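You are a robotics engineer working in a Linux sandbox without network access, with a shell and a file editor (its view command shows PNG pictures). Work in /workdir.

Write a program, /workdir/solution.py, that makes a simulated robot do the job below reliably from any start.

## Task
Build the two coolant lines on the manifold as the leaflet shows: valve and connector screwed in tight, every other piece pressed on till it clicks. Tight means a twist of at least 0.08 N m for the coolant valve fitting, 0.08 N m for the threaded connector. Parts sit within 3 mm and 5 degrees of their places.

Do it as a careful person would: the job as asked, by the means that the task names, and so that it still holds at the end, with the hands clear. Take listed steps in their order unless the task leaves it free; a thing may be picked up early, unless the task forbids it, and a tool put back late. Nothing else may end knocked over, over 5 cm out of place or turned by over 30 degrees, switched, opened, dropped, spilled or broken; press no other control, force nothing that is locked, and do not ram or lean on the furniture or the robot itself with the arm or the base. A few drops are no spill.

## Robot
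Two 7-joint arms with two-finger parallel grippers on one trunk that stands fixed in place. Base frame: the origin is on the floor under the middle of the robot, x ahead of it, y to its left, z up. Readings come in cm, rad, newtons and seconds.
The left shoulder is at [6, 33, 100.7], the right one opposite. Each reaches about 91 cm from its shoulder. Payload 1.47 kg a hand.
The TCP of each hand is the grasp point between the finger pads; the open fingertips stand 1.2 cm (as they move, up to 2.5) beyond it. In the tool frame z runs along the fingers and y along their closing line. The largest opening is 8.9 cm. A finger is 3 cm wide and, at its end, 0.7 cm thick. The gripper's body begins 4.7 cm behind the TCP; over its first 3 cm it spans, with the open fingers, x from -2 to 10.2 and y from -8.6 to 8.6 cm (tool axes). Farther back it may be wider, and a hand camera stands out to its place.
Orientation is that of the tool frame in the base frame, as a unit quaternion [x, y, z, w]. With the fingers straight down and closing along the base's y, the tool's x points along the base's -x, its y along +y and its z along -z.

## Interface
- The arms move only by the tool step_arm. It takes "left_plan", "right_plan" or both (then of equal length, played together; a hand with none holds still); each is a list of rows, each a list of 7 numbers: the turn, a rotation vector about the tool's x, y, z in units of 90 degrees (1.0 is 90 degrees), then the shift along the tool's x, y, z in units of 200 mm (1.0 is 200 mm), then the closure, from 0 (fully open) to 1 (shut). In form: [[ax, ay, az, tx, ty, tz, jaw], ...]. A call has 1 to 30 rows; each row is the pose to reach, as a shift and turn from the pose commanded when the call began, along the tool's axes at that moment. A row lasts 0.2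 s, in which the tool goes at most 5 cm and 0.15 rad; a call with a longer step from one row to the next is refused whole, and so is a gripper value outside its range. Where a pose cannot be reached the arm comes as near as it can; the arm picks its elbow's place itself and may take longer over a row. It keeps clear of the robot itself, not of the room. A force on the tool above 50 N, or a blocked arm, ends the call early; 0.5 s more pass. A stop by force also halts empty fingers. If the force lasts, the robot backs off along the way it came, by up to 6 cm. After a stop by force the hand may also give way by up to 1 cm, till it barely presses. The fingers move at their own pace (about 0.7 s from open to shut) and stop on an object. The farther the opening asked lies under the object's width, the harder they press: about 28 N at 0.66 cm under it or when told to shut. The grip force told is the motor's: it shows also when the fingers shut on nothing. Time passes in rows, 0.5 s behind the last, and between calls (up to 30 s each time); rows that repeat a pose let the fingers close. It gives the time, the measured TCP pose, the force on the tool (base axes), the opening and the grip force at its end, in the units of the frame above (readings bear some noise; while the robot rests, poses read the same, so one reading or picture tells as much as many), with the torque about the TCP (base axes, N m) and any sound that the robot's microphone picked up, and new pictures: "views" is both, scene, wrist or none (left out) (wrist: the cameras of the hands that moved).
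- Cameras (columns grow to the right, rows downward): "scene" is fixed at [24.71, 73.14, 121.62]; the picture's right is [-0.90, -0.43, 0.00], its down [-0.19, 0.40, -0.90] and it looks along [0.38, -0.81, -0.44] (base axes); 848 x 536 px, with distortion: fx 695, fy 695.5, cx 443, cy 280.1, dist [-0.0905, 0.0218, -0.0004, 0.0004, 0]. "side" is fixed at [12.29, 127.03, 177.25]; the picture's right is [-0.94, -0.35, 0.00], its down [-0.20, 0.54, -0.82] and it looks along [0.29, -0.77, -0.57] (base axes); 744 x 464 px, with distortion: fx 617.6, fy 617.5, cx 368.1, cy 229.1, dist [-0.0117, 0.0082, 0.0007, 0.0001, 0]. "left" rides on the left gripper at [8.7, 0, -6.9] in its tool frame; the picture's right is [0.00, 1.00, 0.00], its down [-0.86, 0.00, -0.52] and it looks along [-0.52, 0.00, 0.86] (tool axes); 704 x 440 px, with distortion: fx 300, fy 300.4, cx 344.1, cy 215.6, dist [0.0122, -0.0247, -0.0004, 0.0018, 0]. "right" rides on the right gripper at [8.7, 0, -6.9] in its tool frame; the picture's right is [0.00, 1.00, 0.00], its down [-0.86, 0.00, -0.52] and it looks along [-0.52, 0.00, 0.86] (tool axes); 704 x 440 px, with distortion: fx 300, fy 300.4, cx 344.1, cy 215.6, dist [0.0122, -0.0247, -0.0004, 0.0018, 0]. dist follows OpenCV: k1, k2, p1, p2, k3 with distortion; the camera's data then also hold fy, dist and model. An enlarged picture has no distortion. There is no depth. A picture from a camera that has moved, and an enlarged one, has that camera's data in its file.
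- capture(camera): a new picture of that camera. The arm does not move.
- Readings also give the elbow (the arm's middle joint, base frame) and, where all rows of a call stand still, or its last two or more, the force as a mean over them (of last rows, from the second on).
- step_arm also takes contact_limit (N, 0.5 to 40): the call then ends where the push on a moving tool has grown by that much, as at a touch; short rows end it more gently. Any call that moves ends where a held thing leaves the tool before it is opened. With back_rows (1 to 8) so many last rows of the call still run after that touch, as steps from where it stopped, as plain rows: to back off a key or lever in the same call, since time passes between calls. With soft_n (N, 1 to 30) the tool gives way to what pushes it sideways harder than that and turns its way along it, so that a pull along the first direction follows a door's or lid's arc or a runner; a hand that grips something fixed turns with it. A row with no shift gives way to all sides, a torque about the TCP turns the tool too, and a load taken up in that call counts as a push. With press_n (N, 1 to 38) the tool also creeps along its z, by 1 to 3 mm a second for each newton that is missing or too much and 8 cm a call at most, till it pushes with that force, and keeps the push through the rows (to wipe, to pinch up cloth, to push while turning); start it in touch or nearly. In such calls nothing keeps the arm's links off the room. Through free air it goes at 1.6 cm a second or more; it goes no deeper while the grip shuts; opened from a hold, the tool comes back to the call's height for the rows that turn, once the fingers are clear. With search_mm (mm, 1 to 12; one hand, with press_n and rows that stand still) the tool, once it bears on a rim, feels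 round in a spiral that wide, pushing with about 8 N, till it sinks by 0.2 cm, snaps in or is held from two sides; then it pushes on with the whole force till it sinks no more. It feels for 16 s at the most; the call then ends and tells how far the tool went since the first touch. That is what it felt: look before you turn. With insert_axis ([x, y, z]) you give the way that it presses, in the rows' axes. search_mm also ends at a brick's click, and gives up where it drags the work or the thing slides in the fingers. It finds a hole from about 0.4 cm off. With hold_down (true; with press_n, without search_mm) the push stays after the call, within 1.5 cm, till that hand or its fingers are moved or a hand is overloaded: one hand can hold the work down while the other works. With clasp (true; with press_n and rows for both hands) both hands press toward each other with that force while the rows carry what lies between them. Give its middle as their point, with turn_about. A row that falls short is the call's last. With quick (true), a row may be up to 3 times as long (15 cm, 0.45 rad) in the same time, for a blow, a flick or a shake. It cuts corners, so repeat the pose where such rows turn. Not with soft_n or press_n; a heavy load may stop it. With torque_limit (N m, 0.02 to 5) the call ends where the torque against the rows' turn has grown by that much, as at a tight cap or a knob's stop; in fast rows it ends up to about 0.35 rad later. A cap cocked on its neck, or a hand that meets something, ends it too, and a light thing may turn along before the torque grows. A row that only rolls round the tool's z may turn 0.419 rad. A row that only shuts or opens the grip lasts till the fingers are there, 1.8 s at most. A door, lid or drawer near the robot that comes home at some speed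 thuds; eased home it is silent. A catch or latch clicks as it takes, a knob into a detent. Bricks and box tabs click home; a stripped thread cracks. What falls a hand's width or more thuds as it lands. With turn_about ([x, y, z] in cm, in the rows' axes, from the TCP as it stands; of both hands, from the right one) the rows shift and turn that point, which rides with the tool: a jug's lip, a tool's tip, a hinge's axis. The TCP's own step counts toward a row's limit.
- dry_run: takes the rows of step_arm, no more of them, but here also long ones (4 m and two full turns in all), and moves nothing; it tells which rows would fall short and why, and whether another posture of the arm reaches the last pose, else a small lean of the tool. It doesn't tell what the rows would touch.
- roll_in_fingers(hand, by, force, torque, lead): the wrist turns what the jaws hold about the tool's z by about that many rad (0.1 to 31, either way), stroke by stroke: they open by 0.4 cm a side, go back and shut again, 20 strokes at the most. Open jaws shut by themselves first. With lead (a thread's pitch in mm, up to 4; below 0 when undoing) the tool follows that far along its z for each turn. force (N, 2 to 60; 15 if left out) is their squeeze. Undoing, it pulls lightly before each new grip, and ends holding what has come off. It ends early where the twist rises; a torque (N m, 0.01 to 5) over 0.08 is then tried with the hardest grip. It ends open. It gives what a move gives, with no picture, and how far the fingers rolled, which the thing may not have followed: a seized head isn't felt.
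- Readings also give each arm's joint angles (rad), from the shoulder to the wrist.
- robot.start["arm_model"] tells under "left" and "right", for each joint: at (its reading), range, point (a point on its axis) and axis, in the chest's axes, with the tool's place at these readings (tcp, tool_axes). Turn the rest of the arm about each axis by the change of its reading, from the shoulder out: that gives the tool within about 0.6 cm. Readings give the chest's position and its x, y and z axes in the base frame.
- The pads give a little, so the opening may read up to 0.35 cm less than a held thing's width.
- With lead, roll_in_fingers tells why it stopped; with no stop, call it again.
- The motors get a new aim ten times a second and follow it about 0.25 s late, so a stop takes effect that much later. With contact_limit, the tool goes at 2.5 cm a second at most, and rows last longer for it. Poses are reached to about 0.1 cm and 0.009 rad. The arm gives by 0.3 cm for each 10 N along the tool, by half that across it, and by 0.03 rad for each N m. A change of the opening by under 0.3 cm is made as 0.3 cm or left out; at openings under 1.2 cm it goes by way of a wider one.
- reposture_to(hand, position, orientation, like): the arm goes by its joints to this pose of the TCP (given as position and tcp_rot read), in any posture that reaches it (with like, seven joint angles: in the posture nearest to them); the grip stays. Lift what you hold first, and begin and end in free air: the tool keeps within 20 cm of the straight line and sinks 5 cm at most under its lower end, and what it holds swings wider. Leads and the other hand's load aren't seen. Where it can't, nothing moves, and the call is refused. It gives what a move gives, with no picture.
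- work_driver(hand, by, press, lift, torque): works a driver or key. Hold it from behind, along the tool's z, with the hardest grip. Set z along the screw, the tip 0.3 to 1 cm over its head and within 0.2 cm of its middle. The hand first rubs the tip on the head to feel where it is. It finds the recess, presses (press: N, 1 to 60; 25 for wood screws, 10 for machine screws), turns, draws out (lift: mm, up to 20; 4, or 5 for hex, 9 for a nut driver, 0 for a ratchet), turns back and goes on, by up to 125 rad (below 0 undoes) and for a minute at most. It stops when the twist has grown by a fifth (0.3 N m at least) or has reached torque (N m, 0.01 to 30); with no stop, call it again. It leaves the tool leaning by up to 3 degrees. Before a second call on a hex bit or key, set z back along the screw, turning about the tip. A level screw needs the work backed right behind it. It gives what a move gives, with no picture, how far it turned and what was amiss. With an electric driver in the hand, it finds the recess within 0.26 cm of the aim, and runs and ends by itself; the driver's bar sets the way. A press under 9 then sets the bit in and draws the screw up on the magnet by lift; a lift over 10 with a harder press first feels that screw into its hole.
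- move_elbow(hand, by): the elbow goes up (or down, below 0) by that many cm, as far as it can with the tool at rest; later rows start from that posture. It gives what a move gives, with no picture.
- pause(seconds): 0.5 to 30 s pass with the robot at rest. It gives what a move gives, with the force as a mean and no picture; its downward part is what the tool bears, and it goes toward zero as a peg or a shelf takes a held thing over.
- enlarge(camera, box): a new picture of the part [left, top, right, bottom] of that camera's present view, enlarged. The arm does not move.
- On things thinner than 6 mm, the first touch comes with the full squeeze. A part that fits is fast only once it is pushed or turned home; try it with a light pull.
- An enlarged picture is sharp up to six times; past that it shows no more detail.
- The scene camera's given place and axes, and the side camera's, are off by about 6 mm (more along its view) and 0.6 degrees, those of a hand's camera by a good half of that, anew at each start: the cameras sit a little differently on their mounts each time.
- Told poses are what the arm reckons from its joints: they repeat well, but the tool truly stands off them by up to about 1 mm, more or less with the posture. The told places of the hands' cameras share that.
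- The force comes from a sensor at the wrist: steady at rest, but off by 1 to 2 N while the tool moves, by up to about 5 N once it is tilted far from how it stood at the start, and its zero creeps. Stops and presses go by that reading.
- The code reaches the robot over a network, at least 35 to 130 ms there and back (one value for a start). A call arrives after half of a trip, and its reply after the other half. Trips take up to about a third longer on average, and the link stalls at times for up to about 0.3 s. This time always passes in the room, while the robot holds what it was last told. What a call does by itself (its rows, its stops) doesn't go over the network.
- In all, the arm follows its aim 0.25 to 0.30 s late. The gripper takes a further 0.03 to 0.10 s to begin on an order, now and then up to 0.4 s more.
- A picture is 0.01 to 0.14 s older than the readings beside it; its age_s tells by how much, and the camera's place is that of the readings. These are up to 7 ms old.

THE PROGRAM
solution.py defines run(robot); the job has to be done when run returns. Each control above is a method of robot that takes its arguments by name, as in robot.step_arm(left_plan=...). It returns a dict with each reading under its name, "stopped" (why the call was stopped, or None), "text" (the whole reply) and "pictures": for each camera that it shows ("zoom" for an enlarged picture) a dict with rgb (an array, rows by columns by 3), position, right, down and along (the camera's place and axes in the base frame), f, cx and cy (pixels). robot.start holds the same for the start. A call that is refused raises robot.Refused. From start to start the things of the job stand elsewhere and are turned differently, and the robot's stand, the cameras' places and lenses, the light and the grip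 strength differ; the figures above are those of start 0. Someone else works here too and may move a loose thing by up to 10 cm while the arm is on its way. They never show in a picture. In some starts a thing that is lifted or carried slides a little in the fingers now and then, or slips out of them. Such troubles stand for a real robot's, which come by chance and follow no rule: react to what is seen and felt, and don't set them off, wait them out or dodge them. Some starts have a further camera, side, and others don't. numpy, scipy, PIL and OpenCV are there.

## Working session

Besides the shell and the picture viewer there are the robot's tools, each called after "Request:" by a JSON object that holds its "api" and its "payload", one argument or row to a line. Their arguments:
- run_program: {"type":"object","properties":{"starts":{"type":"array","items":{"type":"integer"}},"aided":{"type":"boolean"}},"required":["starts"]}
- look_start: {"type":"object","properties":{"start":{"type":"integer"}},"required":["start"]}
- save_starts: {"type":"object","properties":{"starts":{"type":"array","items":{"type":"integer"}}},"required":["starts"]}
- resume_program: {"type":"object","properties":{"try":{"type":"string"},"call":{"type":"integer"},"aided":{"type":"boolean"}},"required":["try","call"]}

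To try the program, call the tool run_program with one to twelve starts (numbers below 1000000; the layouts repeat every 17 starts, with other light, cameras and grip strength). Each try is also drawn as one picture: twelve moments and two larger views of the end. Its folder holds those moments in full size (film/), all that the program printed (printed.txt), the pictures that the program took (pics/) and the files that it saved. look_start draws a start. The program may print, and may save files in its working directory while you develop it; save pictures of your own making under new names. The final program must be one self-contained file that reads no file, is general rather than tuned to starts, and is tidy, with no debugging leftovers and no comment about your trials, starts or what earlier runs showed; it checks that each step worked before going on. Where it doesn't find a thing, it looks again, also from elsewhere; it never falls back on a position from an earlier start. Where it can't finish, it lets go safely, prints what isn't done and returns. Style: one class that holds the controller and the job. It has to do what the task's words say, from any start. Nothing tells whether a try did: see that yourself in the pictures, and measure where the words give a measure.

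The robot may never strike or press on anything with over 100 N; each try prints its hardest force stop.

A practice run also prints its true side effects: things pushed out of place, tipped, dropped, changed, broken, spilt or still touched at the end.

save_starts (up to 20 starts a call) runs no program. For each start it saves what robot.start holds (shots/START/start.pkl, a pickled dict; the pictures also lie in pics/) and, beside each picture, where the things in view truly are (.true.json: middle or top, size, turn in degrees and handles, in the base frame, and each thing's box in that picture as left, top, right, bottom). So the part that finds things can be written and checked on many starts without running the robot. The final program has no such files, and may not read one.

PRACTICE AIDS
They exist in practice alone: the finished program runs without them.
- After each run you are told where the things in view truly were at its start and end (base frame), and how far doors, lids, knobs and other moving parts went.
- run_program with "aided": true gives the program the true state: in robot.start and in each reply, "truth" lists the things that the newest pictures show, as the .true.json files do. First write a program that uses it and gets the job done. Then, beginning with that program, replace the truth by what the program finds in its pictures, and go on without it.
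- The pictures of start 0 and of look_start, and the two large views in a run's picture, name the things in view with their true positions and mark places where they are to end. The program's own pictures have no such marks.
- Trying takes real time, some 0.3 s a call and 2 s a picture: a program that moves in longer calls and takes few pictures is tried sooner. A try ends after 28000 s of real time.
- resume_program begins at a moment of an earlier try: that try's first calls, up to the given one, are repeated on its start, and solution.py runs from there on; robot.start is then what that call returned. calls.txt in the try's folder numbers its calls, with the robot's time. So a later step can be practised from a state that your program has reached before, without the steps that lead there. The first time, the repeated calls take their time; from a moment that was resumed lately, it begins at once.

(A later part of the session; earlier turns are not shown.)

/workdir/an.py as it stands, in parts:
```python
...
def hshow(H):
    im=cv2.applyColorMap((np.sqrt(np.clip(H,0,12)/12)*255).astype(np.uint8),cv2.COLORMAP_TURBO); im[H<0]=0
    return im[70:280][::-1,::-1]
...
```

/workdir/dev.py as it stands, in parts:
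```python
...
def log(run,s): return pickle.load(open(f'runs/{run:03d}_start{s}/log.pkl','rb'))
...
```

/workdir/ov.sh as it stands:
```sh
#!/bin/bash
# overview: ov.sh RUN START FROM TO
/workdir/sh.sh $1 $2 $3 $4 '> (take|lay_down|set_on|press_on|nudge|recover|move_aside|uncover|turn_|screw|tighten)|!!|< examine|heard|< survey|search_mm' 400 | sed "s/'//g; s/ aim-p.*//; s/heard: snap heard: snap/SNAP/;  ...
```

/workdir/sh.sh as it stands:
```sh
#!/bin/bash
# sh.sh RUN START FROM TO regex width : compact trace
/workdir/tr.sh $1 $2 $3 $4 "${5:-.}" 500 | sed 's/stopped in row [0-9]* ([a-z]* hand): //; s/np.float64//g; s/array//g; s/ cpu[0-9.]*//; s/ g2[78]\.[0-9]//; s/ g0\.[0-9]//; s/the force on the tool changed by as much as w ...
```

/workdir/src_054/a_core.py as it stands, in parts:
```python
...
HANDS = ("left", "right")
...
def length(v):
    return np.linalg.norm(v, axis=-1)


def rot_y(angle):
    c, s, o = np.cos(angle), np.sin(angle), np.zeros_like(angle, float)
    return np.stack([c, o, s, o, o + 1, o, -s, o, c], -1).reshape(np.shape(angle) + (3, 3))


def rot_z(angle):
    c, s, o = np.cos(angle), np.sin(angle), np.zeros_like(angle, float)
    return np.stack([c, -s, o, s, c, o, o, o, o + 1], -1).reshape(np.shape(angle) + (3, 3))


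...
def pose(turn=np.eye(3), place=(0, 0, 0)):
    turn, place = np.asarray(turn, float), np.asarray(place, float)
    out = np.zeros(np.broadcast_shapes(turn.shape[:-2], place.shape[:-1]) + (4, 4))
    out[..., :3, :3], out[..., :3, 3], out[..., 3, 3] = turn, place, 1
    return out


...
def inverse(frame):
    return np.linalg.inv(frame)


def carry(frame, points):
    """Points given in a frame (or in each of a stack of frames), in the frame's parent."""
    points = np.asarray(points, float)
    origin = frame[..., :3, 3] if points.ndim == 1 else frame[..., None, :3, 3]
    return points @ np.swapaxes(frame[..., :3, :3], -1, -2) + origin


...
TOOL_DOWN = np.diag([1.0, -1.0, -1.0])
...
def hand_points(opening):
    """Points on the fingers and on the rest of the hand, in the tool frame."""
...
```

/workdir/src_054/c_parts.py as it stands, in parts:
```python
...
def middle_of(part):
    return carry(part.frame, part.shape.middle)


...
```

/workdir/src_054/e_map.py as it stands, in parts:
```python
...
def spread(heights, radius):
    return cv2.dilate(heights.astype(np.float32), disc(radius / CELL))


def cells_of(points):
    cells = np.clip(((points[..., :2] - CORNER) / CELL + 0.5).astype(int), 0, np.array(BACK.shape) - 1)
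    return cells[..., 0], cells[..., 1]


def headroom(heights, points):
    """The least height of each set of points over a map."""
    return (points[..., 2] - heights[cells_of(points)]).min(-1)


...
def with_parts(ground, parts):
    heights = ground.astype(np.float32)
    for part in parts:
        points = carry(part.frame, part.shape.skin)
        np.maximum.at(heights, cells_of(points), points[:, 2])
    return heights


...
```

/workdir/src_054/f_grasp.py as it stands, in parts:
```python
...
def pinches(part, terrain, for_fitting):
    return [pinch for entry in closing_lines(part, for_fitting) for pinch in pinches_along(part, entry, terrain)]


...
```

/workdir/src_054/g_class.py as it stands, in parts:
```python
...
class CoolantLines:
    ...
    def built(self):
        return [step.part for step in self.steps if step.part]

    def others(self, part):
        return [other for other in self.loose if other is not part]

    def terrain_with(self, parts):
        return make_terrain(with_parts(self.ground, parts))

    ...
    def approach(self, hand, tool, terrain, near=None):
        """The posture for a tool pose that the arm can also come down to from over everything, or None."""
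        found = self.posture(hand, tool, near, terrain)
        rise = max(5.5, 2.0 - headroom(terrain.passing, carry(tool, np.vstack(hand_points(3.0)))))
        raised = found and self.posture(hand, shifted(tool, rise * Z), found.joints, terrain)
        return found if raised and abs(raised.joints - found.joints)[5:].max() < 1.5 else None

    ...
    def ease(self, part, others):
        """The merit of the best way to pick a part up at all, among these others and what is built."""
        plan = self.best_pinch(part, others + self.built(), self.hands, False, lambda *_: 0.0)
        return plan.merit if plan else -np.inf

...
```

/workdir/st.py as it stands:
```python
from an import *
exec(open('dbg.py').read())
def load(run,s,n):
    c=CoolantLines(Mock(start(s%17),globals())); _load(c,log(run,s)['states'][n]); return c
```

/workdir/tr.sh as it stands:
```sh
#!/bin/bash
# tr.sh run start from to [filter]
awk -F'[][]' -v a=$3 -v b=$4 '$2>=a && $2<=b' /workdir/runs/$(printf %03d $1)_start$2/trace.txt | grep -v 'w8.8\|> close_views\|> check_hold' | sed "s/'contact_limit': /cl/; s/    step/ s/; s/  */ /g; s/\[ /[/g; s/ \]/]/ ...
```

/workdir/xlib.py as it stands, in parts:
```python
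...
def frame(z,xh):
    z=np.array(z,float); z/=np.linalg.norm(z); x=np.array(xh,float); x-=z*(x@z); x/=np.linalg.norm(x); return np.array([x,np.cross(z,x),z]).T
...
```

```bash
cd /workdir; cat > u3.py <<'E'
from st import *
np.set_printoptions(precision=2,suppress=True,linewidth=200)
run,s,n=map(int,sys.argv[1:4]); c=load(run,s,n)
H=with_parts(c.ground,c.loose+c.built()); im=cv2.resize(hshow(H),None,fx=2.4,fy=2.4,interpolation=cv2.INTER_NEAREST); cv2.imwrite('v/h.png',im)
for p in c.loose: print(p.shape.name,middle_of(p),p.frame[:3,2],p.frame[:3,0],c.ease(p,c.others(p)),len(pinches(p,c.terrain_with(c.others(p)+c.built()),False)))
E
python u3.py 54 1 883; python an.py 54 1 '[129,130,133,134]' 2 640; python -c "
import cv2,numpy as np
a=cv2.imread('v/a.png');b=cv2.imread('v/h.png');b=cv2.resize(b,(a.shape[1],b.shape[0]*a.shape[1]//b.shape[1]));cv2.imwrite('v/a.png',np.vstack([a,b]))"
```

```text
flat nozzle [17.42  4.75  0.73] [ 0.51  0.82 -0.26] [-0.85  0.53 -0.  ] -inf 8
```

View /workdir/v/a.png

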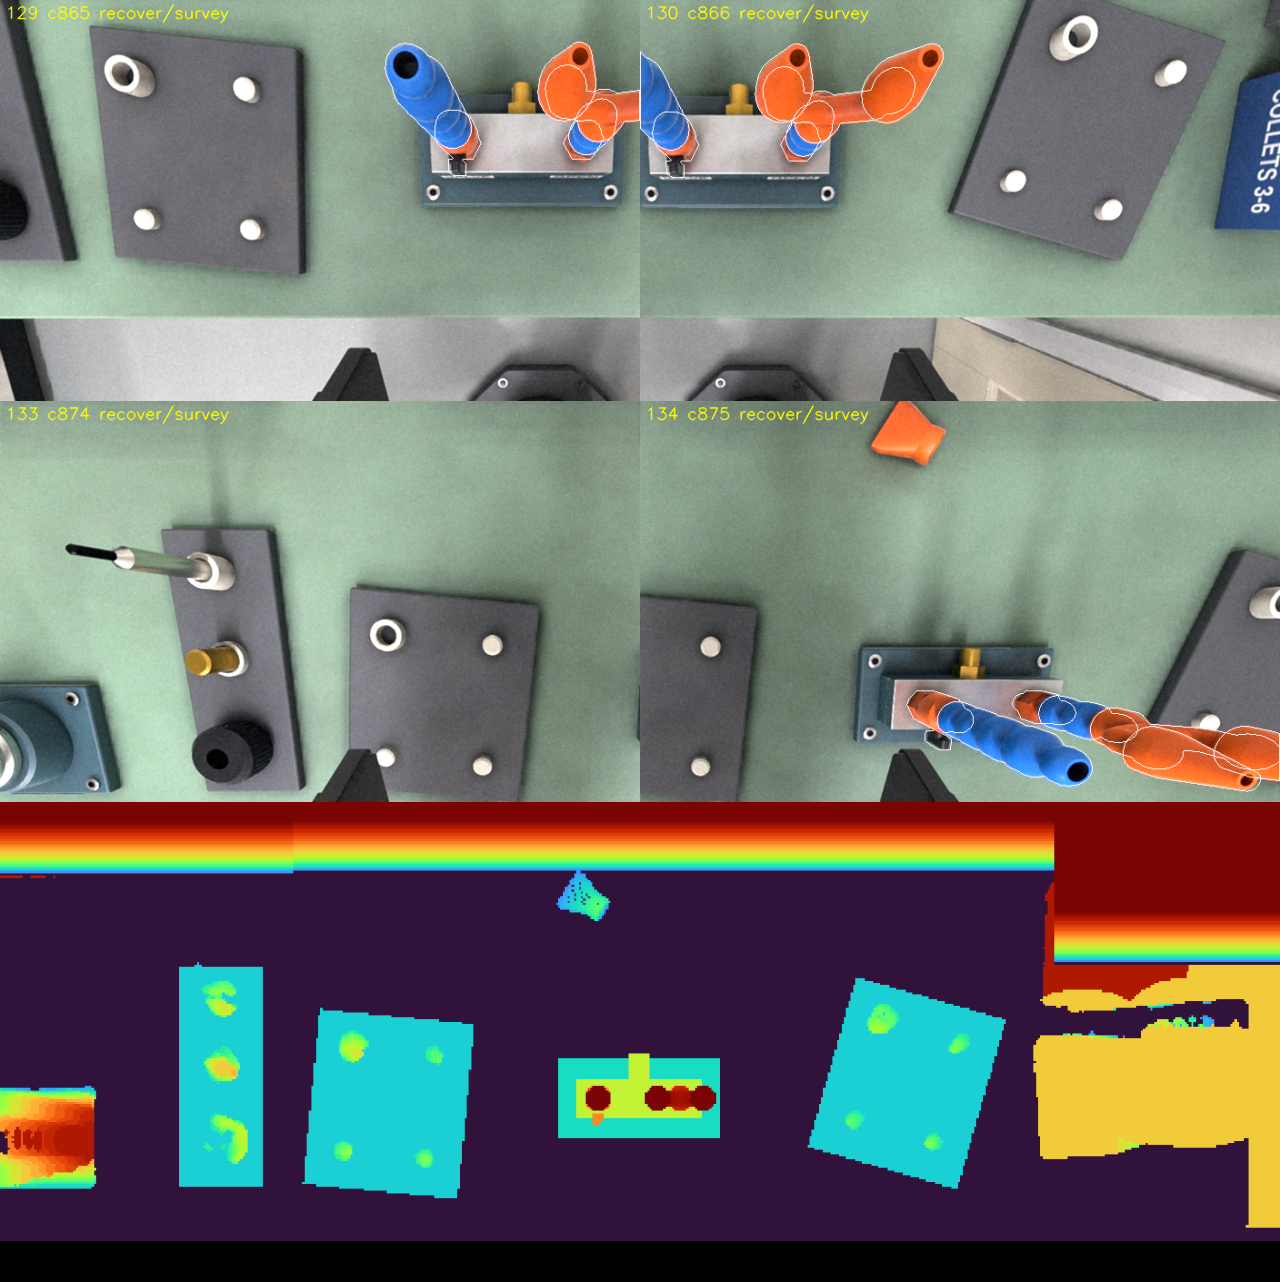

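```bash
cd /workdir; cat > u4.py <<'E'
from an import *
np.set_printoptions(precision=1,suppress=True,linewidth=200)
names={}
for run,ss in((53,[0,2,4,5,6]),(54,[1,3,7,8,9,10,11,12,13,14,15,16])):
  for s in ss:
    L=log(run,s); G,_,B,_,hs=L['snaps'][0]; b=B[hs[0]]
    T={t['name']:t for p in L['pics'][:45] for t in (p['truth'] or [])}
    if s==1: print([ (t['name'],t.get('centre'),t.get('size'),t.get('yaw')) for t in T.values()])
    o=[]
    for t in T.values():
        if 'centre' not in t: continue
        c=carry(inverse(b),t['centre'])
        if any(k in t['name'] for k in('nozzle','hose ','branch','connector','valve fit','manifold')) and 'box' not in t['name']: continue
        top=c[2]+t['size'][2]/2
        if top>3.2: o.append(f"{t['name'][:9]}({c[0]:.0f},{c[1]:.0f}) {top:.1f}/{spread(G,0.8)[cells_of(c)]:.1f}")
    print(s,' '.join(o))
E
python u4.py
```

```text
0 coolant l(24,1) 29.5/18.3 knurled c(-4,37) 3.6/3.5 spares bo(1,-47) 4.5/4.9 depth sto(3,37) 4.0/4.9 long stee(9,37) 9.5/4.2
2 coolant l(25,-2) 29.5/18.8 knurled c(-4,36) 3.6/4.9 depth sto(3,36) 4.0/5.6 spares bo(-0,-38) 4.5/4.9 long stee(9,36) 9.5/4.2 collet ch(26,52) 29.5/18.8
4 coolant l(23,-8) 29.4/18.8 knurled c(-4,36) 3.6/4.2 depth sto(3,36) 4.0/5.6 long stee(9,36) 9.4/3.5 spares bo(0,-38) 4.4/4.9 collet ch(26,53) 29.4/18.3
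5 coolant l(25,6) 29.5/18.8 knurled c(-4,36) 3.7/1.8 depth sto(3,36) 4.1/5.6 long stee(9,36) 9.5/4.2 spares bo(13,-47) 4.5/6.4 collet ch(26,52) 29.5/19.4
6 coolant l(22,2) 29.5/18.3 knurled c(-4,37) 3.6/2.2 depth sto(3,36) 4.0/4.9 long stee(9,36) 9.5/4.2 spares bo(-0,-38) 4.5/7.9 collet ch(26,52) 29.5/19.4
[('coolant valve fitting', [56.3, 18.9, 72.9], [2.2, 3.2, 5.4], -36.0), ('threaded connector', [57.2, -4.4, 73.0], [2.2, 1.9, 3.6], 69.0), ('short hose piece', [73.4, 11.2, 73.0], [2.0, 2.0, 4.3], 24.0), ('two-way branch', [66.6, 26.5, 73.9], [5.5, 2.0, 4.5], 90.0), ('round nozzle', [57.5, -20.4, 72.8], [2.0, 2.0, 3.2], 177.0), ('long hose piece', [66.8, -5.8, 73.0], [2.0, 2.0, 7.7], -60.0), ('flat nozzle', [75.7, -7.7, 72.8], [3.4, 2.0, 3.6], -88.0), ('hose board', [68.5, -18.3, 73.0], [13.2, 15.0, 2.1], -105.0), ('coolant line leaflet', [93.5, 5.0, 86.7], [42.0, 12.1, 29.5], -90.0), ('knurled chuck nut', [63.2, 41.7, 74.3], [4.2, 4.2, 2.6], -90.0), ('spares box', [80.5, -42.0, 74.2], [10.0, 6.5, 4.5], 3.0), ('depth stop', [69.8, 41.7, 74.5], [1.7, 1.7, 3.0], -90.0), ('chuck parts board', [69.0, 41.7, 73.2], [7.2, 19.0, 2.5], -90.0), ('long steel blank', [75.6, 41.7, 77.2], [1.2, 1.2, 8.5], -90.0), ('collet chuck leaflet', [92.7, 57.7, 86.7], [42.0, 12.1, 29.5], -90.0)]
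1 coolant l(26,-0) 29.5/19.8 knurled c(-4,37) 3.6/2.2 spares bo(13,-47) 4.5/6.3 depth sto(3,37) 4.0/4.9 long stee(9,36) 9.5/4.2 collet ch(26,52) 29.5/18.8
3 coolant l(25,3) 29.5/17.7 knurled c(-4,36) 3.6/5.6 depth sto(3,36) 4.0/5.6 long stee(9,36) 9.5/5.6 spares bo(13,-39) 4.5/4.9
7 coolant l(26,1) 29.5/19.8 knurled c(-4,37) 3.7/1.8 depth sto(3,36) 4.1/4.9 long stee(9,36) 9.5/3.5 spares bo(0,-38) 4.5/4.9 collet ch(26,52) 29.5/18.2
8 coolant l(26,0) 29.4/17.7 depth sto(3,37) 4.0/4.9 knurled c(-4,37) 3.6/3.5 long stee(9,37) 9.4/4.9 spares bo(13,-38) 4.4/4.9 collet ch(26,53) 29.4/18.2
9 coolant l(26,3) 29.6/18.2 knurled c(-4,36) 3.7/5.6 depth sto(2,37) 4.1/5.6 long stee(8,37) 9.6/4.2 spares bo(2,-47) 4.6/4.4 collet ch(25,53) 29.6/16.1
10 coolant l(26,-1) 29.5/18.2 spares bo(1,-47) 4.5/4.9 knurled c(-4,37) 3.6/3.5 depth sto(3,37) 4.0/4.9 long stee(8,37) 9.5/4.2 collet ch(26,53) 29.5/18.8
11 coolant l(26,0) 29.5/18.2 knurled c(-4,37) 3.7/5.6 depth sto(3,37) 4.1/4.9 spares bo(1,-47) 4.5/4.9 long stee(8,37) 9.5/5.6 collet ch(26,53) 29.5/18.8
12 coolant l(26,-4) 29.5/18.2 depth sto(3,36) 4.0/4.9 knurled c(-4,36) 3.6/3.0 long stee(9,36) 9.5/4.2 spares bo(25,-43) 4.5/16.6
13 coolant l(25,-10) 29.5/17.1 depth sto(3,37) 4.0/4.9 knurled c(-4,37) 3.6/4.9 long stee(9,37) 9.5/4.2 spares bo(1,-47) 4.5/4.9 collet ch(26,53) 29.5/18.2
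14 coolant l(23,8) 29.5/17.7 knurled c(-4,36) 3.6/2.5 spares bo(0,-38) 4.5/4.9 depth sto(3,37) 4.0/5.6 long stee(8,37) 9.5/4.9 collet ch(25,53) 29.5/17.1
15 coolant l(22,-3) 29.5/18.8 knurled c(-4,36) 3.7/3.5 spares bo(0,-38) 4.5/4.9 depth sto(3,37) 4.1/4.9 long stee(9,37) 9.5/4.2 collet ch(26,53) 29.5/18.2
16 coolant l(25,-7) 29.5/17.7 knurled c(-4,36) 3.7/4.9 spares bo(-0,-38) 4.5/4.9 depth sto(3,36) 4.1/5.6 long stee(9,36) 9.5/4.2
```

```bash
cd /workdir; cat > u5.py <<'E'
from an import *
import re
np.set_printoptions(precision=1,suppress=True,linewidth=200)
for run,ss in((53,[0,2,3,4,5,6]),(54,[1,3,7,8,9,11,12,13,14,15,16])):
  for s in ss:
    L=log(run,s); P=L['pics']; tr=open(f'runs/{run:03d}_start{s}/trace.txt').read()
    ref=-135 if s in(4,6,7,9) else -90
    for nm,key in(('valve','valve fit'),('branch','branch')):
        o=[]
        for m in re.finditer(r"\[(\d+)\] < examine %s .*'twist': ([-\d.]+)"%nm,tr):
            n=int(m[1]); T=[t for p in P if n-9<p['n']<=n for t in p['truth'] or [] if key in t['name']]
            if T:
                w=180 if nm=='valve' else 90
                o.append(f"{np.degrees(float(m[2])):.1f}/{(T[-1]['yaw']-ref+w)%(2*w)-w:.0f}")
        T=[t for p in P for t in p['truth'] or [] if key in t['name']]
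        print(run,s,nm,' '.join(o),'end',T[-1]['yaw'],end=' | ')
    print()
E
python u5.py
```

```text
53 0 valve -80.6/-81 15.0/15 3.0/3 0.7/0 end -90.0 | 53 0 branch 0.9/1 -0.0/0 end 90.0 | 
53 2 valve -106.0/-107 7.9/8 14.7/14 5.8/6 1.1/1 end -89.0 | 53 2 branch -2.3/-3 1.1/0 end 91.0 | 
53 3 valve -133.7/-129 -14.2/-15 15.5/15 7.1/6 -0.1/0 end -90.0 | 53 3 branch -8.8/-10 0.7/0 end 90.0 | 
53 4 valve 2.6/3 14.6/15 5.7/6 0.9/1 end -134.0 | 53 4 branch -0.6/-1 -0.5/0 end 45.0 | 
53 5 valve -78.1/-78 14.7/15 5.4/4 1.3/1 end -89.0 | 53 5 branch 10.4/10 0.2/0 end 90.0 | 
53 6 valve -147.5/-148 -31.8/-32 13.9/14 10.2/10 1.7/1 end -133.0 | 53 6 branch 0.5/1 0.2/1 end 46.0 | 
54 1 valve -135.1/-130 -12.3/-13 16.0/16 7.4/7 0.1/0 end -90.0 | 54 1 branch -0.6/-1 -0.3/0 end 90.0 | 
54 3 valve -121.7/-121 -6.0/-6 14.0/14 6.7/6 0.5/0 end -90.0 | 54 3 branch  end 113.0 | 
54 7 valve -97.1/-98 11.6/11 -2.8/-3 end -138.0 | 54 7 branch  end 97.0 | 
54 8 valve -102.7/-104 11.2/11 15.4/16 6.6/5 1.8/1 end -89.0 | 54 8 branch -3.4/-3 -1.0/0 end 93.0 | 
54 9 valve -120.8/-120 -14.9/-15 15.4/15 8.9/8 1.7/1 end -134.0 | 54 9 branch  end -45.0 | 
54 11 valve -139.5/-140 -21.8/-22 13.5/15 10.5/10 -0.3/0 end -90.0 | 54 11 branch 3.3/3 0.7/0 end 90.0 | 
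54 12 valve -143.6/-144 -29.8/-30 16.3/16 14.5/14 3.7/4 3.9/4 end -86.0 | 54 12 branch -0.1/0 0.7/1 end 91.0 | 
54 13 valve -72.9/-74 13.4/13 5.6/3 -0.5/-1 end -91.0 | 54 13 branch -1.0/-1 0.9/0 end 93.0 | 
54 14 valve -145.4/-147 -32.9/-33 15.0/15 7.8/8 1.5/2 end -88.0 | 54 14 branch 1.5/1 0.1/0 end 90.0 | 
54 15 valve -84.1/-85 16.6/17 9.9/10 2.9/3 3.0/3 end -87.0 | 54 15 branch 0.5/1 -0.3/0 end 90.0 | 
54 16 valve -88.1/-88 14.6/14 8.0/8 0.2/0 end -90.0 | 54 16 branch 1.9/2 -0.1/0 end 90.0 | 
```

```bash
cd /workdir; ./ov.sh 54 12 100 420 170 | grep -n -i "valve\|!!" | head -30; for s in 12 15 7; do echo "== $s"; awk '/> tighten valve/{f=1} /> carry_out connector/{f=0} f' runs/054_start$s/trace.txt | grep -E "step|> t" | sed -E 's/.*(Tz[-0-9.]+) (w[0-9.]+).*/\1/' | tr '\n' ' '; echo; done
```

```text
12:[181] !! Setback: the arm did not get through: the held thing left the tool; the commanded pose is now the measured one.
15:[225] > move_aside valve
16:[225] > take valve
27:[320] > take valve
28:[338] > set_on valve
29:[360] < examine valve {0.559, aside: 0.015, high: 0.545, tilt: 0.007, twist: -2.506
30:[360] > turn_in_port valve
31:[379] < examine valve {0.463, aside: 0.048, high: 0.512, tilt: 0.003, twist: -0.52
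32:[379] > turn_in_port valve
33:[400] < examine valve {0.482, aside: 0.083, high: 0.518, tilt: 0.004, twist: 0.285
34:[400] > screw_in valve
35:[413] > tighten valve
== 12
[413] > tighten valve Tz-0.01 Tz-0.01 Tz-0.03 Tz-0.02 Tz-0.02 Tz-0.01 Tz0.02 Tz0.01 Tz0.03 Tz0.04 Tz0.04 Tz0.09 Tz0.09 Tz0.03 Tz-0.02 Tz-0.02 Tz-0.03 [439] > turn_valve_on valve Tz-0.02 Tz-0.01 Tz-0.03 Tz-0.03 Tz0.28 Tz0.01 Tz-0.02 Tz-0.02 Tz-0.02 [456] > turn_valve_on valve Tz-0.02 Tz-0.02 Tz-0.02 Tz-0.01 Tz0.26 Tz0.02 Tz-0.01 Tz-0.03 Tz-0.01 
== 15
[563] > tighten valve Tz-0.02 Tz-0.03 Tz-0.02 Tz-0.02 Tz-0.03 Tz0.0 Tz-0.01 Tz0.02 Tz0.04 Tz0.04 Tz0.08 Tz0.08 Tz0.1 Tz0.1 Tz0.07 Tz-0.03 Tz-0.03 Tz-0.03 [587] > turn_valve_on valve Tz-0.03 Tz-0.03 Tz-0.04 Tz-0.03 Tz0.24 Tz0.0 Tz-0.03 Tz-0.04 Tz-0.04 [607] > turn_valve_on valve Tz-0.03 Tz-0.03 Tz-0.03 Tz-0.03 Tz0.26 Tz0.18 Tz-0.03 Tz-0.04 Tz-0.03 
== 7
[234] > tighten valve Tz-0.02 Tz0.0 Tz0.0 Tz0.0 Tz0.01 Tz0.0 Tz0.01 Tz0.04 Tz0.06 Tz0.09 Tz0.1 Tz0.1 Tz0.12 Tz0.1 Tz0.13 Tz0.11 Tz-0.14 Tz-0.01 Tz-0.02 Tz-0.02 
```

```bash
cd /workdir; cat > u6.py <<'E'
from an import *
for run,s in((54,8),(54,13),(53,2),(54,12)):
    P=log(run,s)['pics']; last=None;o=[]
    for p in P:
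        T=[t for t in p['truth'] or [] if 'branch' in t['name'] and t['centre'][2]>82]
        if T and (T[0]['yaw'],T[0]['tilt'])!=last: last=(T[0]['yaw'],T[0]['tilt']); o.append((p['n'],*last,*T[0]['centre']))
    print(run,s,o)
E
python u6.py; ./ov.sh 54 8 640 1300 150 | grep -A22 "examine branch" | tail -32;  ./ov.sh 54 13 540 1300 150 | grep -A14 "examine branch" | tail -20
```

```text
54 8 [(615, 87.0, 1, 62.1, -8.4, 85.6), (635, 87.0, 0, 62.0, -8.4, 83.2), (658, 90.0, 0, 62.0, -8.4, 83.1), (1116, 93.0, 0, 62.0, -8.4, 83.1)]
54 13 [(548, 89.0, 2, 62.2, -8.6, 85.6), (567, 89.0, 0, 62.0, -8.4, 83.2), (590, 90.0, 0, 62.0, -8.4, 83.1), (716, 93.0, 0, 62.0, -8.4, 83.1)]
53 2 [(507, 87.0, 1, 62.0, -3.3, 85.5), (524, 87.0, 0, 62.0, -3.4, 83.2), (544, 90.0, 0, 62.0, -3.4, 83.1), (652, 91.0, 0, 62.0, -3.4, 83.1)]
54 12 [(657, 90.0, 0, 62.0, -13.4, 85.5), (696, 91.0, 0, 62.0, -13.4, 83.1)]
[663] < examine branch {0.692, aside: 0.182, high: -0.057, tilt: 0.018, twist: -0.017
[663] > take round nozzle
[685] > set_on round nozzle
[712] s l p[-1.95 -5.24 13.58] F[0.6 0.2 16.2] Tz-0.01 w1.99 SNAP
[729] < examine round nozzle {0.725, aside: 0.221, high: -0.148, tilt: 0.012, twist: 0.0
[729] > take round nozzle
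[729] > move_aside round nozzle
[729] > uncover round nozzle
[729] > nudge round nozzle
[729] !! Setback: the fingers cannot get at the round nozzle.
[729] > recover 
[775] < survey [(fla, 0.87), (rou, 0.82), (lon, 0.78)]
[775] > take round nozzle
[775] > move_aside round nozzle
[775] > uncover round nozzle
[775] > nudge round nozzle
[844] < survey [(fla, 0.85), (rou, 0.92), (lon, 0.74)]
[844] > take round nozzle
[844] > move_aside round nozzle
[844] > uncover round nozzle
[844] > nudge round nozzle
[855] !! Setback: the fingers cannot get at the round nozzle.
[855] > recover 
[571] < examine branch {0.771, aside: 0.111, high: 0.122, tilt: 0.002, twist: -0.017
[571] > press_on branch
[583] s r p[0.04 -3.55 12.98] F[-10.6 -4.29 24.9] Tz-0.04 w1.12 SNAP
[594] < examine branch {0.719, aside: 0.092, high: 0.036, tilt: 0.003, twist: 0.016
[594] > take round nozzle
[617] > set_on round nozzle
[644] s l p[-1.61 -4.85 13.65] F[-0.2 1.2 16.1] Tz-0.05 w1.96 SNAP
[661] < examine round nozzle {0.752, aside: 0.076, high: -0.073, tilt: 0.019, twist: 0.0
[661] > take round nozzle
[680] > set_on round nozzle
[708] s r p[-2.08 -1.63 14.09] F[-0.3 -1. 16.] Tz0.0 w1.96 SNAP
[719] < examine round nozzle {0.63, aside: 0.052, high: 0.004, tilt: 0.024, twist: -0.0
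[719] > take long hose
[736] > set_on long hose
[760] < examine long hose {0.753, aside: 0.037, high: 0.105, tilt: 0.005, twist: 0.0
[760] > press_on long hose
[771] s r p[0. 3.61 16.03] F[-2.5 -0.6 21.6] Tz-0.06 w1.48 SNAP
[785] < examine long hose {0.785, aside: 0.102, high: -0.036, tilt: 0.005, twist: -0.0
```

```bash
cd /workdir; ./sh.sh 54 13 680 712 ' s [lr]' 100;  ./sh.sh 54 8 1070 1112 ' s [lr]|> ' 100 | tail -34
```

```text
[689] s r {cl8} p[-2.2 -1.75 16.37] F[0. 0. 0.] Tz-0.03 w1.96 aim-p[0.01 -0.02 0.07] n3 q[1.26 1.24 
[691] s r {cl8} p[-2.19 -1.78 15.82] F[-0. -0.1 0.2] Tz-0.02 w1.96 aim-p[-0. 0.01 -0.08] n3 q[1.25 1
[692] s r {cl8} p[-2.19 -1.78 15.25] F[-0.2 -0.3 0.3] Tz0.0 w1.96 aim-p[-0. 0.01 -0.01] n4 q[1.25 1.
[693] s r {cl4} p[-2.07 -1.73 14.76] F[1. -0.3 0.9] Tz0.03 w1.96 TOUCH aim-p[0. 0. 0.] n17 q[1.26 1.
[694] s r p[-2.07 -1.73 14.75] F[0.5 0.4 3.] Tz0.0 w1.96 aim-p[0.05 -0. -0.12] n3 q[1.25 1.29 -0.61 
[695] s r p[-2.05 -1.71 14.74] F[0.1 0.3 4.7] Tz-0.01 w1.96 aim-p[0.06 0.01 -0.24] n3 q[1.25 1.29 -0
[696] s r p[-2.03 -1.69 14.72] F[-0.8 -0.1 5.9] Tz-0.03 w1.96 aim-p[0.05 0.01 -0.35] n3 q[1.25 1.3 -
[697] s r p[-2.05 -1.68 14.68] F[-1.4 -0.4 8.7] Tz-0.01 w1.96 aim-p[0.04 0.01 -0.44] n3 q[1.25 1.3 -
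[698] s r p[-2.07 -1.7 14.65] F[0. 0.4 7.] Tz0.01 w1.96 aim-p[0.06 0.03 -0.41] n21 q[1.25 1.3 -0.61 
[699] s r p[-2.05 -1.68 14.64] F[-1.7 -0.5 8.6] Tz0.02 w1.96 aim-p[0.05 0.04 -0.53] n3 q[1.25 1.3 -0
[700] s r p[-2.03 -1.68 14.6] F[-0.3 0.4 8.8] Tz0.01 w1.96 aim-p[0.03 0.04 -0.49] n21 q[1.25 1.3 -0.
[701] s r p[-2.01 -1.65 14.58] F[-1.7 -0.5 10.4] Tz0.01 w1.96 aim-p[0.01 0.04 -0.6] n3 q[1.25 1.3 -0
[702] s r p[-2.03 -1.65 14.57] F[-0.8 -0.2 11.6] Tz0.04 w1.96 aim-p[-0.03 0.03 -0.72] n3 q[1.25 1.3 
[703] s r p[-2.04 -1.65 14.55] F[-1.1 0. 13.] Tz0.02 w1.96 aim-p[-0.05 0.03 -0.83] n3 q[1.25 1.31 -0
[704] s r p[-2.04 -1.65 14.5] F[-1.2 -0.2 14.4] Tz0.05 w1.96 aim-p[-0.08 0.04 -0.91] n3 q[1.25 1.31 
[705] s r p[-2.08 -1.64 14.47] F[0.7 -0. 15.6] Tz0.01 w1.96 aim-p[-0.08 0.04 -1.01] n3 q[1.25 1.31 -
[706] s r p[-2.05 -1.63 14.46] F[-1.2 0.1 17.] Tz0.02 w1.96 aim-p[-0.08 0.04 -1.13] n3 q[1.24 1.32 -
[707] s r p[-2.08 -1.62 14.42] F[0.2 -0.3 18.2] Tz0.02 w1.96 aim-p[-0.09 0.05 -1.22] n3 q[1.24 1.32 
[708] s r p[-2.08 -1.63 14.09] F[-0.3 -1. 16.] Tz0.0 w1.96 heard: snap heard: snap aim-p[-0.07 0.06 
[709] s r p[-2.11 -1.69 14.16] F[2.1 -0. 1.2] Tz0.11 w1.96 aim-p[0.03 0.06 -0.07] n4 q[1.24 1.32 -0.
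[710] s r p[-2.25 -1.64 14.11] F[-0.1 -0.3 0.2] Tz0.0 w2.89 aim-p[0.14 -0.05 0.05] n2 q[1.25 1.32 -0
[711] s r {cl8} p[-2.32 -1.6 18.71] F[0.1 -0.3 -0.1] Tz0.0 w2.89 aim-p[0.07 -0.04 0.08] n5 q[1.28 1.
[1076] s r p[-4.25 -19.55 8.29] F[1.2 0.4 -0.2] Tz-0.04 w3.17 aim-p[-0.01 0.03 0.04] n2 q[-0.27 0.41
[1077] s r {cl8} p[-4.23 -19.51 5.02] F[1.4 0.4 0.1] Tz-0.04 w3.17 aim-p[-0.03 -0.01 0.01] n4 q[-0.2
[1078] s r {cl3} p[-4.25 -19.49 2.84] F[1.6 0.5 0.1] Tz-0.04 w3.17 aim-p[-0.01 -0.03 -0.01] n10 q[-0
[1079] s r p[-4.25 -19.5 2.84] F[1.3 0.5 0.] Tz-0.04 w1.99 aim-p[-0.01 -0.02 -0.01] n2 q[-0.2 0.53 0
[1080] s r {cl8} p[-4.27 -19.51 4.3] F[1.4 0.4 -0.1] Tz-0.04 w1.99 aim-p[0.02 0.01 0.04] n5 q[-0.22 
[1081] s r {cl8} p[-4.3 -19.47 7.81] F[1.5 0.5 -0.3] Tz-0.06 w1.99 aim-p[0.03 -0.04 -0.01] n4 q[-0.2
[1082] > set_on round nozzle
[1088] s r {cl8} p[-2.22 -1.86 16.49] F[-1. 1.7 -2.1] Tz-0.27 w1.99 aim-p[0.01 0.02 0.04] n3 q[1.29 
[1090] s r {cl8} p[-2.22 -1.83 15.87] F[-1.1 1.8 -2.] Tz-0.29 w1.99 aim-p[0.01 -0.01 -0.04] n3 q[1.2
[1091] s r {cl8} p[-2.13 -1.83 15.35] F[-0.8 1.5 -2.] Tz-0.25 w1.99 aim-p[-0.08 -0.01 -0.02] n4 q[1.
[1092] s r {cl4} p[-2.12 -1.89 14.64] F[1.5 2.5 -1.1] Tz-0.27 w1.99 TOUCH aim-p[0. 0. 0.] n17 q[1.27
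[1093] s r p[-2.11 -1.85 14.63] F[1. 1. 0.8] Tz-0.29 w1.99 aim-p[0.08 0. -0.12] n3 q[1.27 1.25 -0.64
[1094] s r p[-2.05 -1.84 14.59] F[-1.2 1.2 3.8] Tz-0.27 w1.99 aim-p[0.09 -0.03 -0.21] n3 q[1.27 1.25
[1095] s r p[-2.04 -1.84 14.56] F[-1.7 1.3 5.5] Tz-0.28 w1.99 aim-p[0.07 -0.04 -0.31] n3 q[1.27 1.26
[1096] s r p[-2.06 -1.85 14.52] F[-0.7 1.9 6.8] Tz-0.25 w1.99 aim-p[0.05 -0.04 -0.4] n3 q[1.27 1.26 
[1097] s r p[-2.04 -1.85 14.49] F[-1.6 1.3 5.8] Tz-0.26 w1.99 aim-p[0.03 -0.04 -0.37] n21 q[1.27 1.2
[1098] s r p[-2.06 -1.86 14.48] F[-0.7 2.2 6.8] Tz-0.28 w1.99 aim-p[0.02 -0.04 -0.49] n3 q[1.27 1.26
[1099] s r p[-2.06 -1.83 14.41] F[-1.4 1.5 6.9] Tz-0.27 w1.99 aim-p[0.02 -0.07 -0.42] n21 q[1.26 1.2
[1100] s r p[-2.08 -1.83 14.4] F[-0.8 1.8 8.2] Tz-0.25 w1.99 aim-p[0.02 -0.07 -0.54] n3 q[1.26 1.26 
[1101] s r p[-2.09 -1.83 14.38] F[-0.7 1.8 9.4] Tz-0.25 w1.99 aim-p[0.03 -0.06 -0.65] n3 q[1.26 1.26
[1102] s r p[-2.08 -1.82 14.37] F[-1.1 1.6 10.7] Tz-0.26 w1.99 aim-p[0.02 -0.05 -0.77] n3 q[1.26 1.2
[1103] s r p[-2.05 -1.79 14.3] F[-1.8 1.2 13.1] Tz-0.29 w1.99 aim-p[-0.02 -0.08 -0.83] n3 q[1.26 1.2
[1104] s r p[-2.05 -1.78 14.29] F[-1.9 1. 13.4] Tz-0.26 w1.99 aim-p[-0.06 -0.1 -0.95] n3 q[1.26 1.27
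[1105] s r p[-2.08 -1.79 14.26] F[-0.9 1.7 14.5] Tz-0.26 w1.99 aim-p[-0.08 -0.11 -1.05] n3 q[1.26 1.
[1106] s r p[-2.1 -1.82 14.24] F[-0.7 1.7 15.9] Tz-0.25 w1.99 aim-p[-0.06 -0.07 -1.16] n3 q[1.26 1.2
[1107] s r p[-2.1 -1.8 13.95] F[-0. 1.8 14.] Tz-0.25 w1.99 heard: snap heard: snap aim-p[-0.06 -0.09
[1108] s r p[-2.12 -1.83 13.97] F[2.1 0.5 0.2] Tz-0.25 w1.99 aim-p[0.02 0.03 -0.02] n4 q[1.26 1.28 -
[1109] s r p[-2.09 -1.83 13.99] F[0.2 1. -1.1] Tz-0.27 w1.99 aim-p[0.14 -0.02 0.07] n2 q[1.26 1.27 -
[1110] s r p[-2.09 -1.84 13.99] F[-0.9 1.6 -1.9] Tz-0.27 w2.88 aim-p[-0. 0.01 0.] n2 q[1.26 1.27 -0.
[1111] s r {cl8} p[-2.09 -1.92 18.83] F[-0.9 1.6 -2.1] Tz-0.27 w2.88 aim-p[-0. 0.08 0.02] n5 q[1.31 
[1111] > examine round nozzle
```

```bash
cd /workdir; ./ov.sh 54 8 100 420 150 | grep -v valve | head -30; python u3.py 54 8 775; python u3.py 54 8 844;  ./ov.sh 54 8 855 1075 150 | cut -c1-60 | tr '\n' ' '; python - <<'E'
from an import *
for s in(7,8,9,11,15):
    P=log(54,s)['pics']; last={}
    import re
    tr=open(f'runs/054_start{s}/trace.txt').read()
    for m in re.finditer(r"\[(\d+)\] !! Setback: the (.*) is not where",tr):
        n=int(m[1]); print(s,n,m[2]); o=[];l=None
        for p in P:
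            if p['n']<=n+50:
              T=sorted((tuple(t['centre']) for t in p['truth'] or [] if m[2] in t['name']))
              for t in T:
                if all(length(np.subtract(t,x[1]))>0.5 for x in o): o.append((p['n'],t))
        print(o)
E
```

```text
[115] < survey [(bra, 0.86), (val, 0.87), (rou, 0.93), (fla, 0.82), (rou, 0.82), (con, 0.76), (lon, 0.78), (sho, 0.83)]
[137] > lay_down 
[143] > move_aside round nozzle
[143] > take round nozzle
[166] > lay_down 
[172] > move_aside flat nozzle
[172] > take flat nozzle
[193] > lay_down 
[199] > move_aside round nozzle
[199] > uncover round nozzle
[199] > nudge round nozzle
[199] > move_aside connector
[199] > uncover connector
[199] > move_aside long hose connector
[199] > take long hose
[207] !! Setback: the long hose is not where it was.
[207] > recover 
[252] < survey [(bra, 0.9), (val, 0.85), (fla, 0.88), (rou, 0.94), (con, 0.86), (rou, 0.8), (lon, 0.82), (sho, 0.81)]
[252] > move_aside round nozzle
[252] > take round nozzle
[270] > lay_down 
[275] > move_aside connector
[275] > take connector
[294] > lay_down 
[301] > move_aside round nozzle
[301] > uncover round nozzle
[301] > nudge round nozzle
flat nozzle [  9.16 -20.45   1.74] [-0.01  0.96 -0.28] [-1.   -0.01  0.02] 2.6597833759872542 43
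round nozzle [ 18.12 -16.17   0.75] [-0.3   0.93 -0.21] [-0.95 -0.3   0.02] -inf 0
long hose [14.07 -1.6   1.05] [ 0.9   0.44 -0.  ] [-0.43  0.86 -0.29] 3.1418251882839985 96
flat nozzle [  9.14 -20.45   1.78] [-0.02  0.98 -0.22] [-1.   -0.03 -0.06] 2.6063507097535723 61
round nozzle [ 18.69 -11.58   0.76] [ 0.34  0.91 -0.24] [-0.94  0.35 -0.02] -inf 0
long hose [14.06 -1.59  1.05] [0.89 0.45 0.01] [-0.45  0.89 -0.05] 3.132885516403386 172
[855] !! Setback: the fingers cannot get at the round nozzle [855] > recover  [901] < survey [(fla, 0.91), (rou, 0.75), (lon, 0.73)] [901] > take round nozzle [901] > move_aside round nozzle [901] > uncover round nozzle [901] > nudge round nozzle [901] !! Setback: the fingers cannot get at the round nozzle [901] > recover  [946] < survey [(fla, 0.88), (rou, 0.92), (lon, 0.76)] [946] > take round nozzle [946] > move_aside round nozzle [946] > uncover round nozzle [946] > nudge round nozzle [1029] < survey [(fla, 0.89), (rou, 0.91), (lon, 0.79)] [1029] > take round nozzle [1029] > move_aside round nozzle [1029] > take round nozzle [1052] > lay_down  [1063] > take round nozzle 7 412 branch
[(9, (60.0, -29.2, 72.9)), (93, (60.0, -29.2, 77.9)), (103, (34.0, -47.4, 72.9))]
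8 207 long hose
[(13, (70.0, -11.9, 73.0)), (202, (76.0, -6.4, 73.0))]
9 476 connector
[(9, (46.2, -52.9, 73.2)), (186, (46.1, -53.1, 78.2)), (197, (66.9, -21.0, 74.0)), (473, (70.5, -23.7, 74.0))]
11 240 valve
[(10, (63.0, 24.9, 73.5)), (167, (62.9, 24.5, 78.5)), (184, (72.9, -10.2, 72.9))]
15 287 long hose
[(9, (64.6, -4.8, 73.0)), (120, (61.7, -5.9, 73.0))]
```

```bash
cd /workdir; cat > u7.py <<'E'
from st import *
np.set_printoptions(precision=2,suppress=True,linewidth=200)
c=load(54,1,883)
for y in(-15,0,15):
  for x in(14,17,19):
    o=''
    for hand in HANDS:
        o+=' | '
        for t in(0.3,0.5,0.7,0.9,1.1,1.3):
            best=0
            for hd in(-0.6,-0.3,0,0.3,0.6):
              for sp in(0,np.pi,np.pi/2,-np.pi/2):
                turn=rot_z(hd)@rot_y(-t)@TOOL_DOWN@rot_z(sp); tool=pose(turn,np.array([x,y,0.3+1.5*np.sin(t)])-2.45*turn[:,2])
                ok=c.approach(hand,tool,c.terrain) and headroom(c.terrain.hand,carry(tool,hand_points(3.0)[1]))>0.5
                best+=bool(ok)
            o+=f'{best:3d}'
    print(x,y,o)
E
export OMP_NUM_THREADS=1 OPENBLAS_NUM_THREADS=1; python u7.py
```

```text
14 -15  |   0  0  0  0  0  0 |  12 12  5  3  0  0
17 -15  |   0  0  0  0  0  0 |   0 11  9  5  0  0
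19 -15  |   0  0  0  0  0  0 |   0  2  9  5  0  0
14 0  |   0  0  0  0  0  0 |   0  0  0  0  0  0
17 0  |   0  1  0  0  0  0 |   0  0  0  0  0  0
19 0  |   0  0  0  1  0  0 |   0  0  0  0  0  0
14 15  |  20 18 11  3  0  0 |   0  0  0  0  0  0
17 15  |   6 20 13  3  0  0 |   0  0  0  0  0  0
19 15  |   0 11 13  9  0  0 |   0  0  0  0  0  0
```

```bash
cd /workdir; cat > u7.py <<'E'
from st import *
np.set_printoptions(precision=2,suppress=True,linewidth=200)
c=load(54,1,883)
for y in(-5,0,5):
  for x in(7,10,14,17,19):
    o=''
    for hand in HANDS:
        o+=' | '
        for t in(0.0,0.3,0.5,0.7,0.9,1.1):
            best=[]
            for hd in np.arange(-1.5,1.6,0.3):
              for sp in(0,np.pi,np.pi/2,-np.pi/2):
                turn=rot_z(hd)@rot_y(-t)@TOOL_DOWN@rot_z(sp); tool=pose(turn,np.array([x,y,0.3+1.5*np.sin(t)])-2.45*turn[:,2])
                ok=c.approach(hand,tool,c.terrain) and headroom(c.terrain.hand,carry(tool,hand_points(3.0)[1]))>0.5
                if ok: best.append(hd)
            o+=f' {len(best):2d}({np.mean(best):+.1f})' if best else '    -    '
    print(x,y,o)
E
export OMP_NUM_THREADS=1 OPENBLAS_NUM_THREADS=1; python u7.py
```

```text
7 -5  |     -        -        -        -        -        -     |     -        -      1(+1.5)  2(+1.5)  5(+1.4)    -    
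10 -5  |     -        -        -        -      1(-1.5)    -     |     -        -      3(+1.2)  2(+1.2)  4(+1.4)    -    
14 -5  |     -        -        -        -      1(-1.2)  1(-1.2) |     -        -        -      2(+0.9)  3(+1.0)  2(+1.1)
17 -5  |     -        -        -        -        -        -     |     -        -        -      4(+0.6)  3(+0.7)  1(+0.9)
19 -5  |     -        -        -        -        -        -     |     -        -        -        -      3(+0.6)  1(+0.9)
7 0  |     -        -        -        -      1(-1.5)    -     |     -        -        -        -        -        -    
10 0  |     -      3(-1.2)  2(-1.2)  2(-1.5)  2(-1.5)  1(-1.5) |     -        -        -        -        -        -    
14 0  |     -        -      3(-0.9)  5(-1.0)  3(-1.0)  1(-1.2) |     -        -        -        -        -      1(+1.2)
17 0  |     -        -      1(-0.6)  3(-0.9)  2(-0.9)  1(-0.9) |     -        -        -        -        -      1(+0.9)
19 0  |     -        -        -        -      1(-0.6)  1(-0.9) |     -        -        -        -        -        -    
7 5  |     -      1(-1.5)  5(-1.4)  6(-1.3)  4(-1.1)    -     |     -        -        -        -        -        -    
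10 5  |     -      6(-1.1) 10(-1.2)  7(-1.2)  5(-1.3)    -     |     -        -        -        -        -        -    
14 5  |     -     11(-0.3) 10(-0.9)  6(-0.9)  6(-0.9)    -     |     -        -        -        -        -        -    
17 5  |     -        -      5(-0.5)  5(-0.7)  4(-0.7)  1(-0.9) |     -        -        -        -        -        -    
19 5  |     -        -        -      9(-0.5)  4(-0.7)  1(-0.9) |     -        -        -        -        -        -    
```

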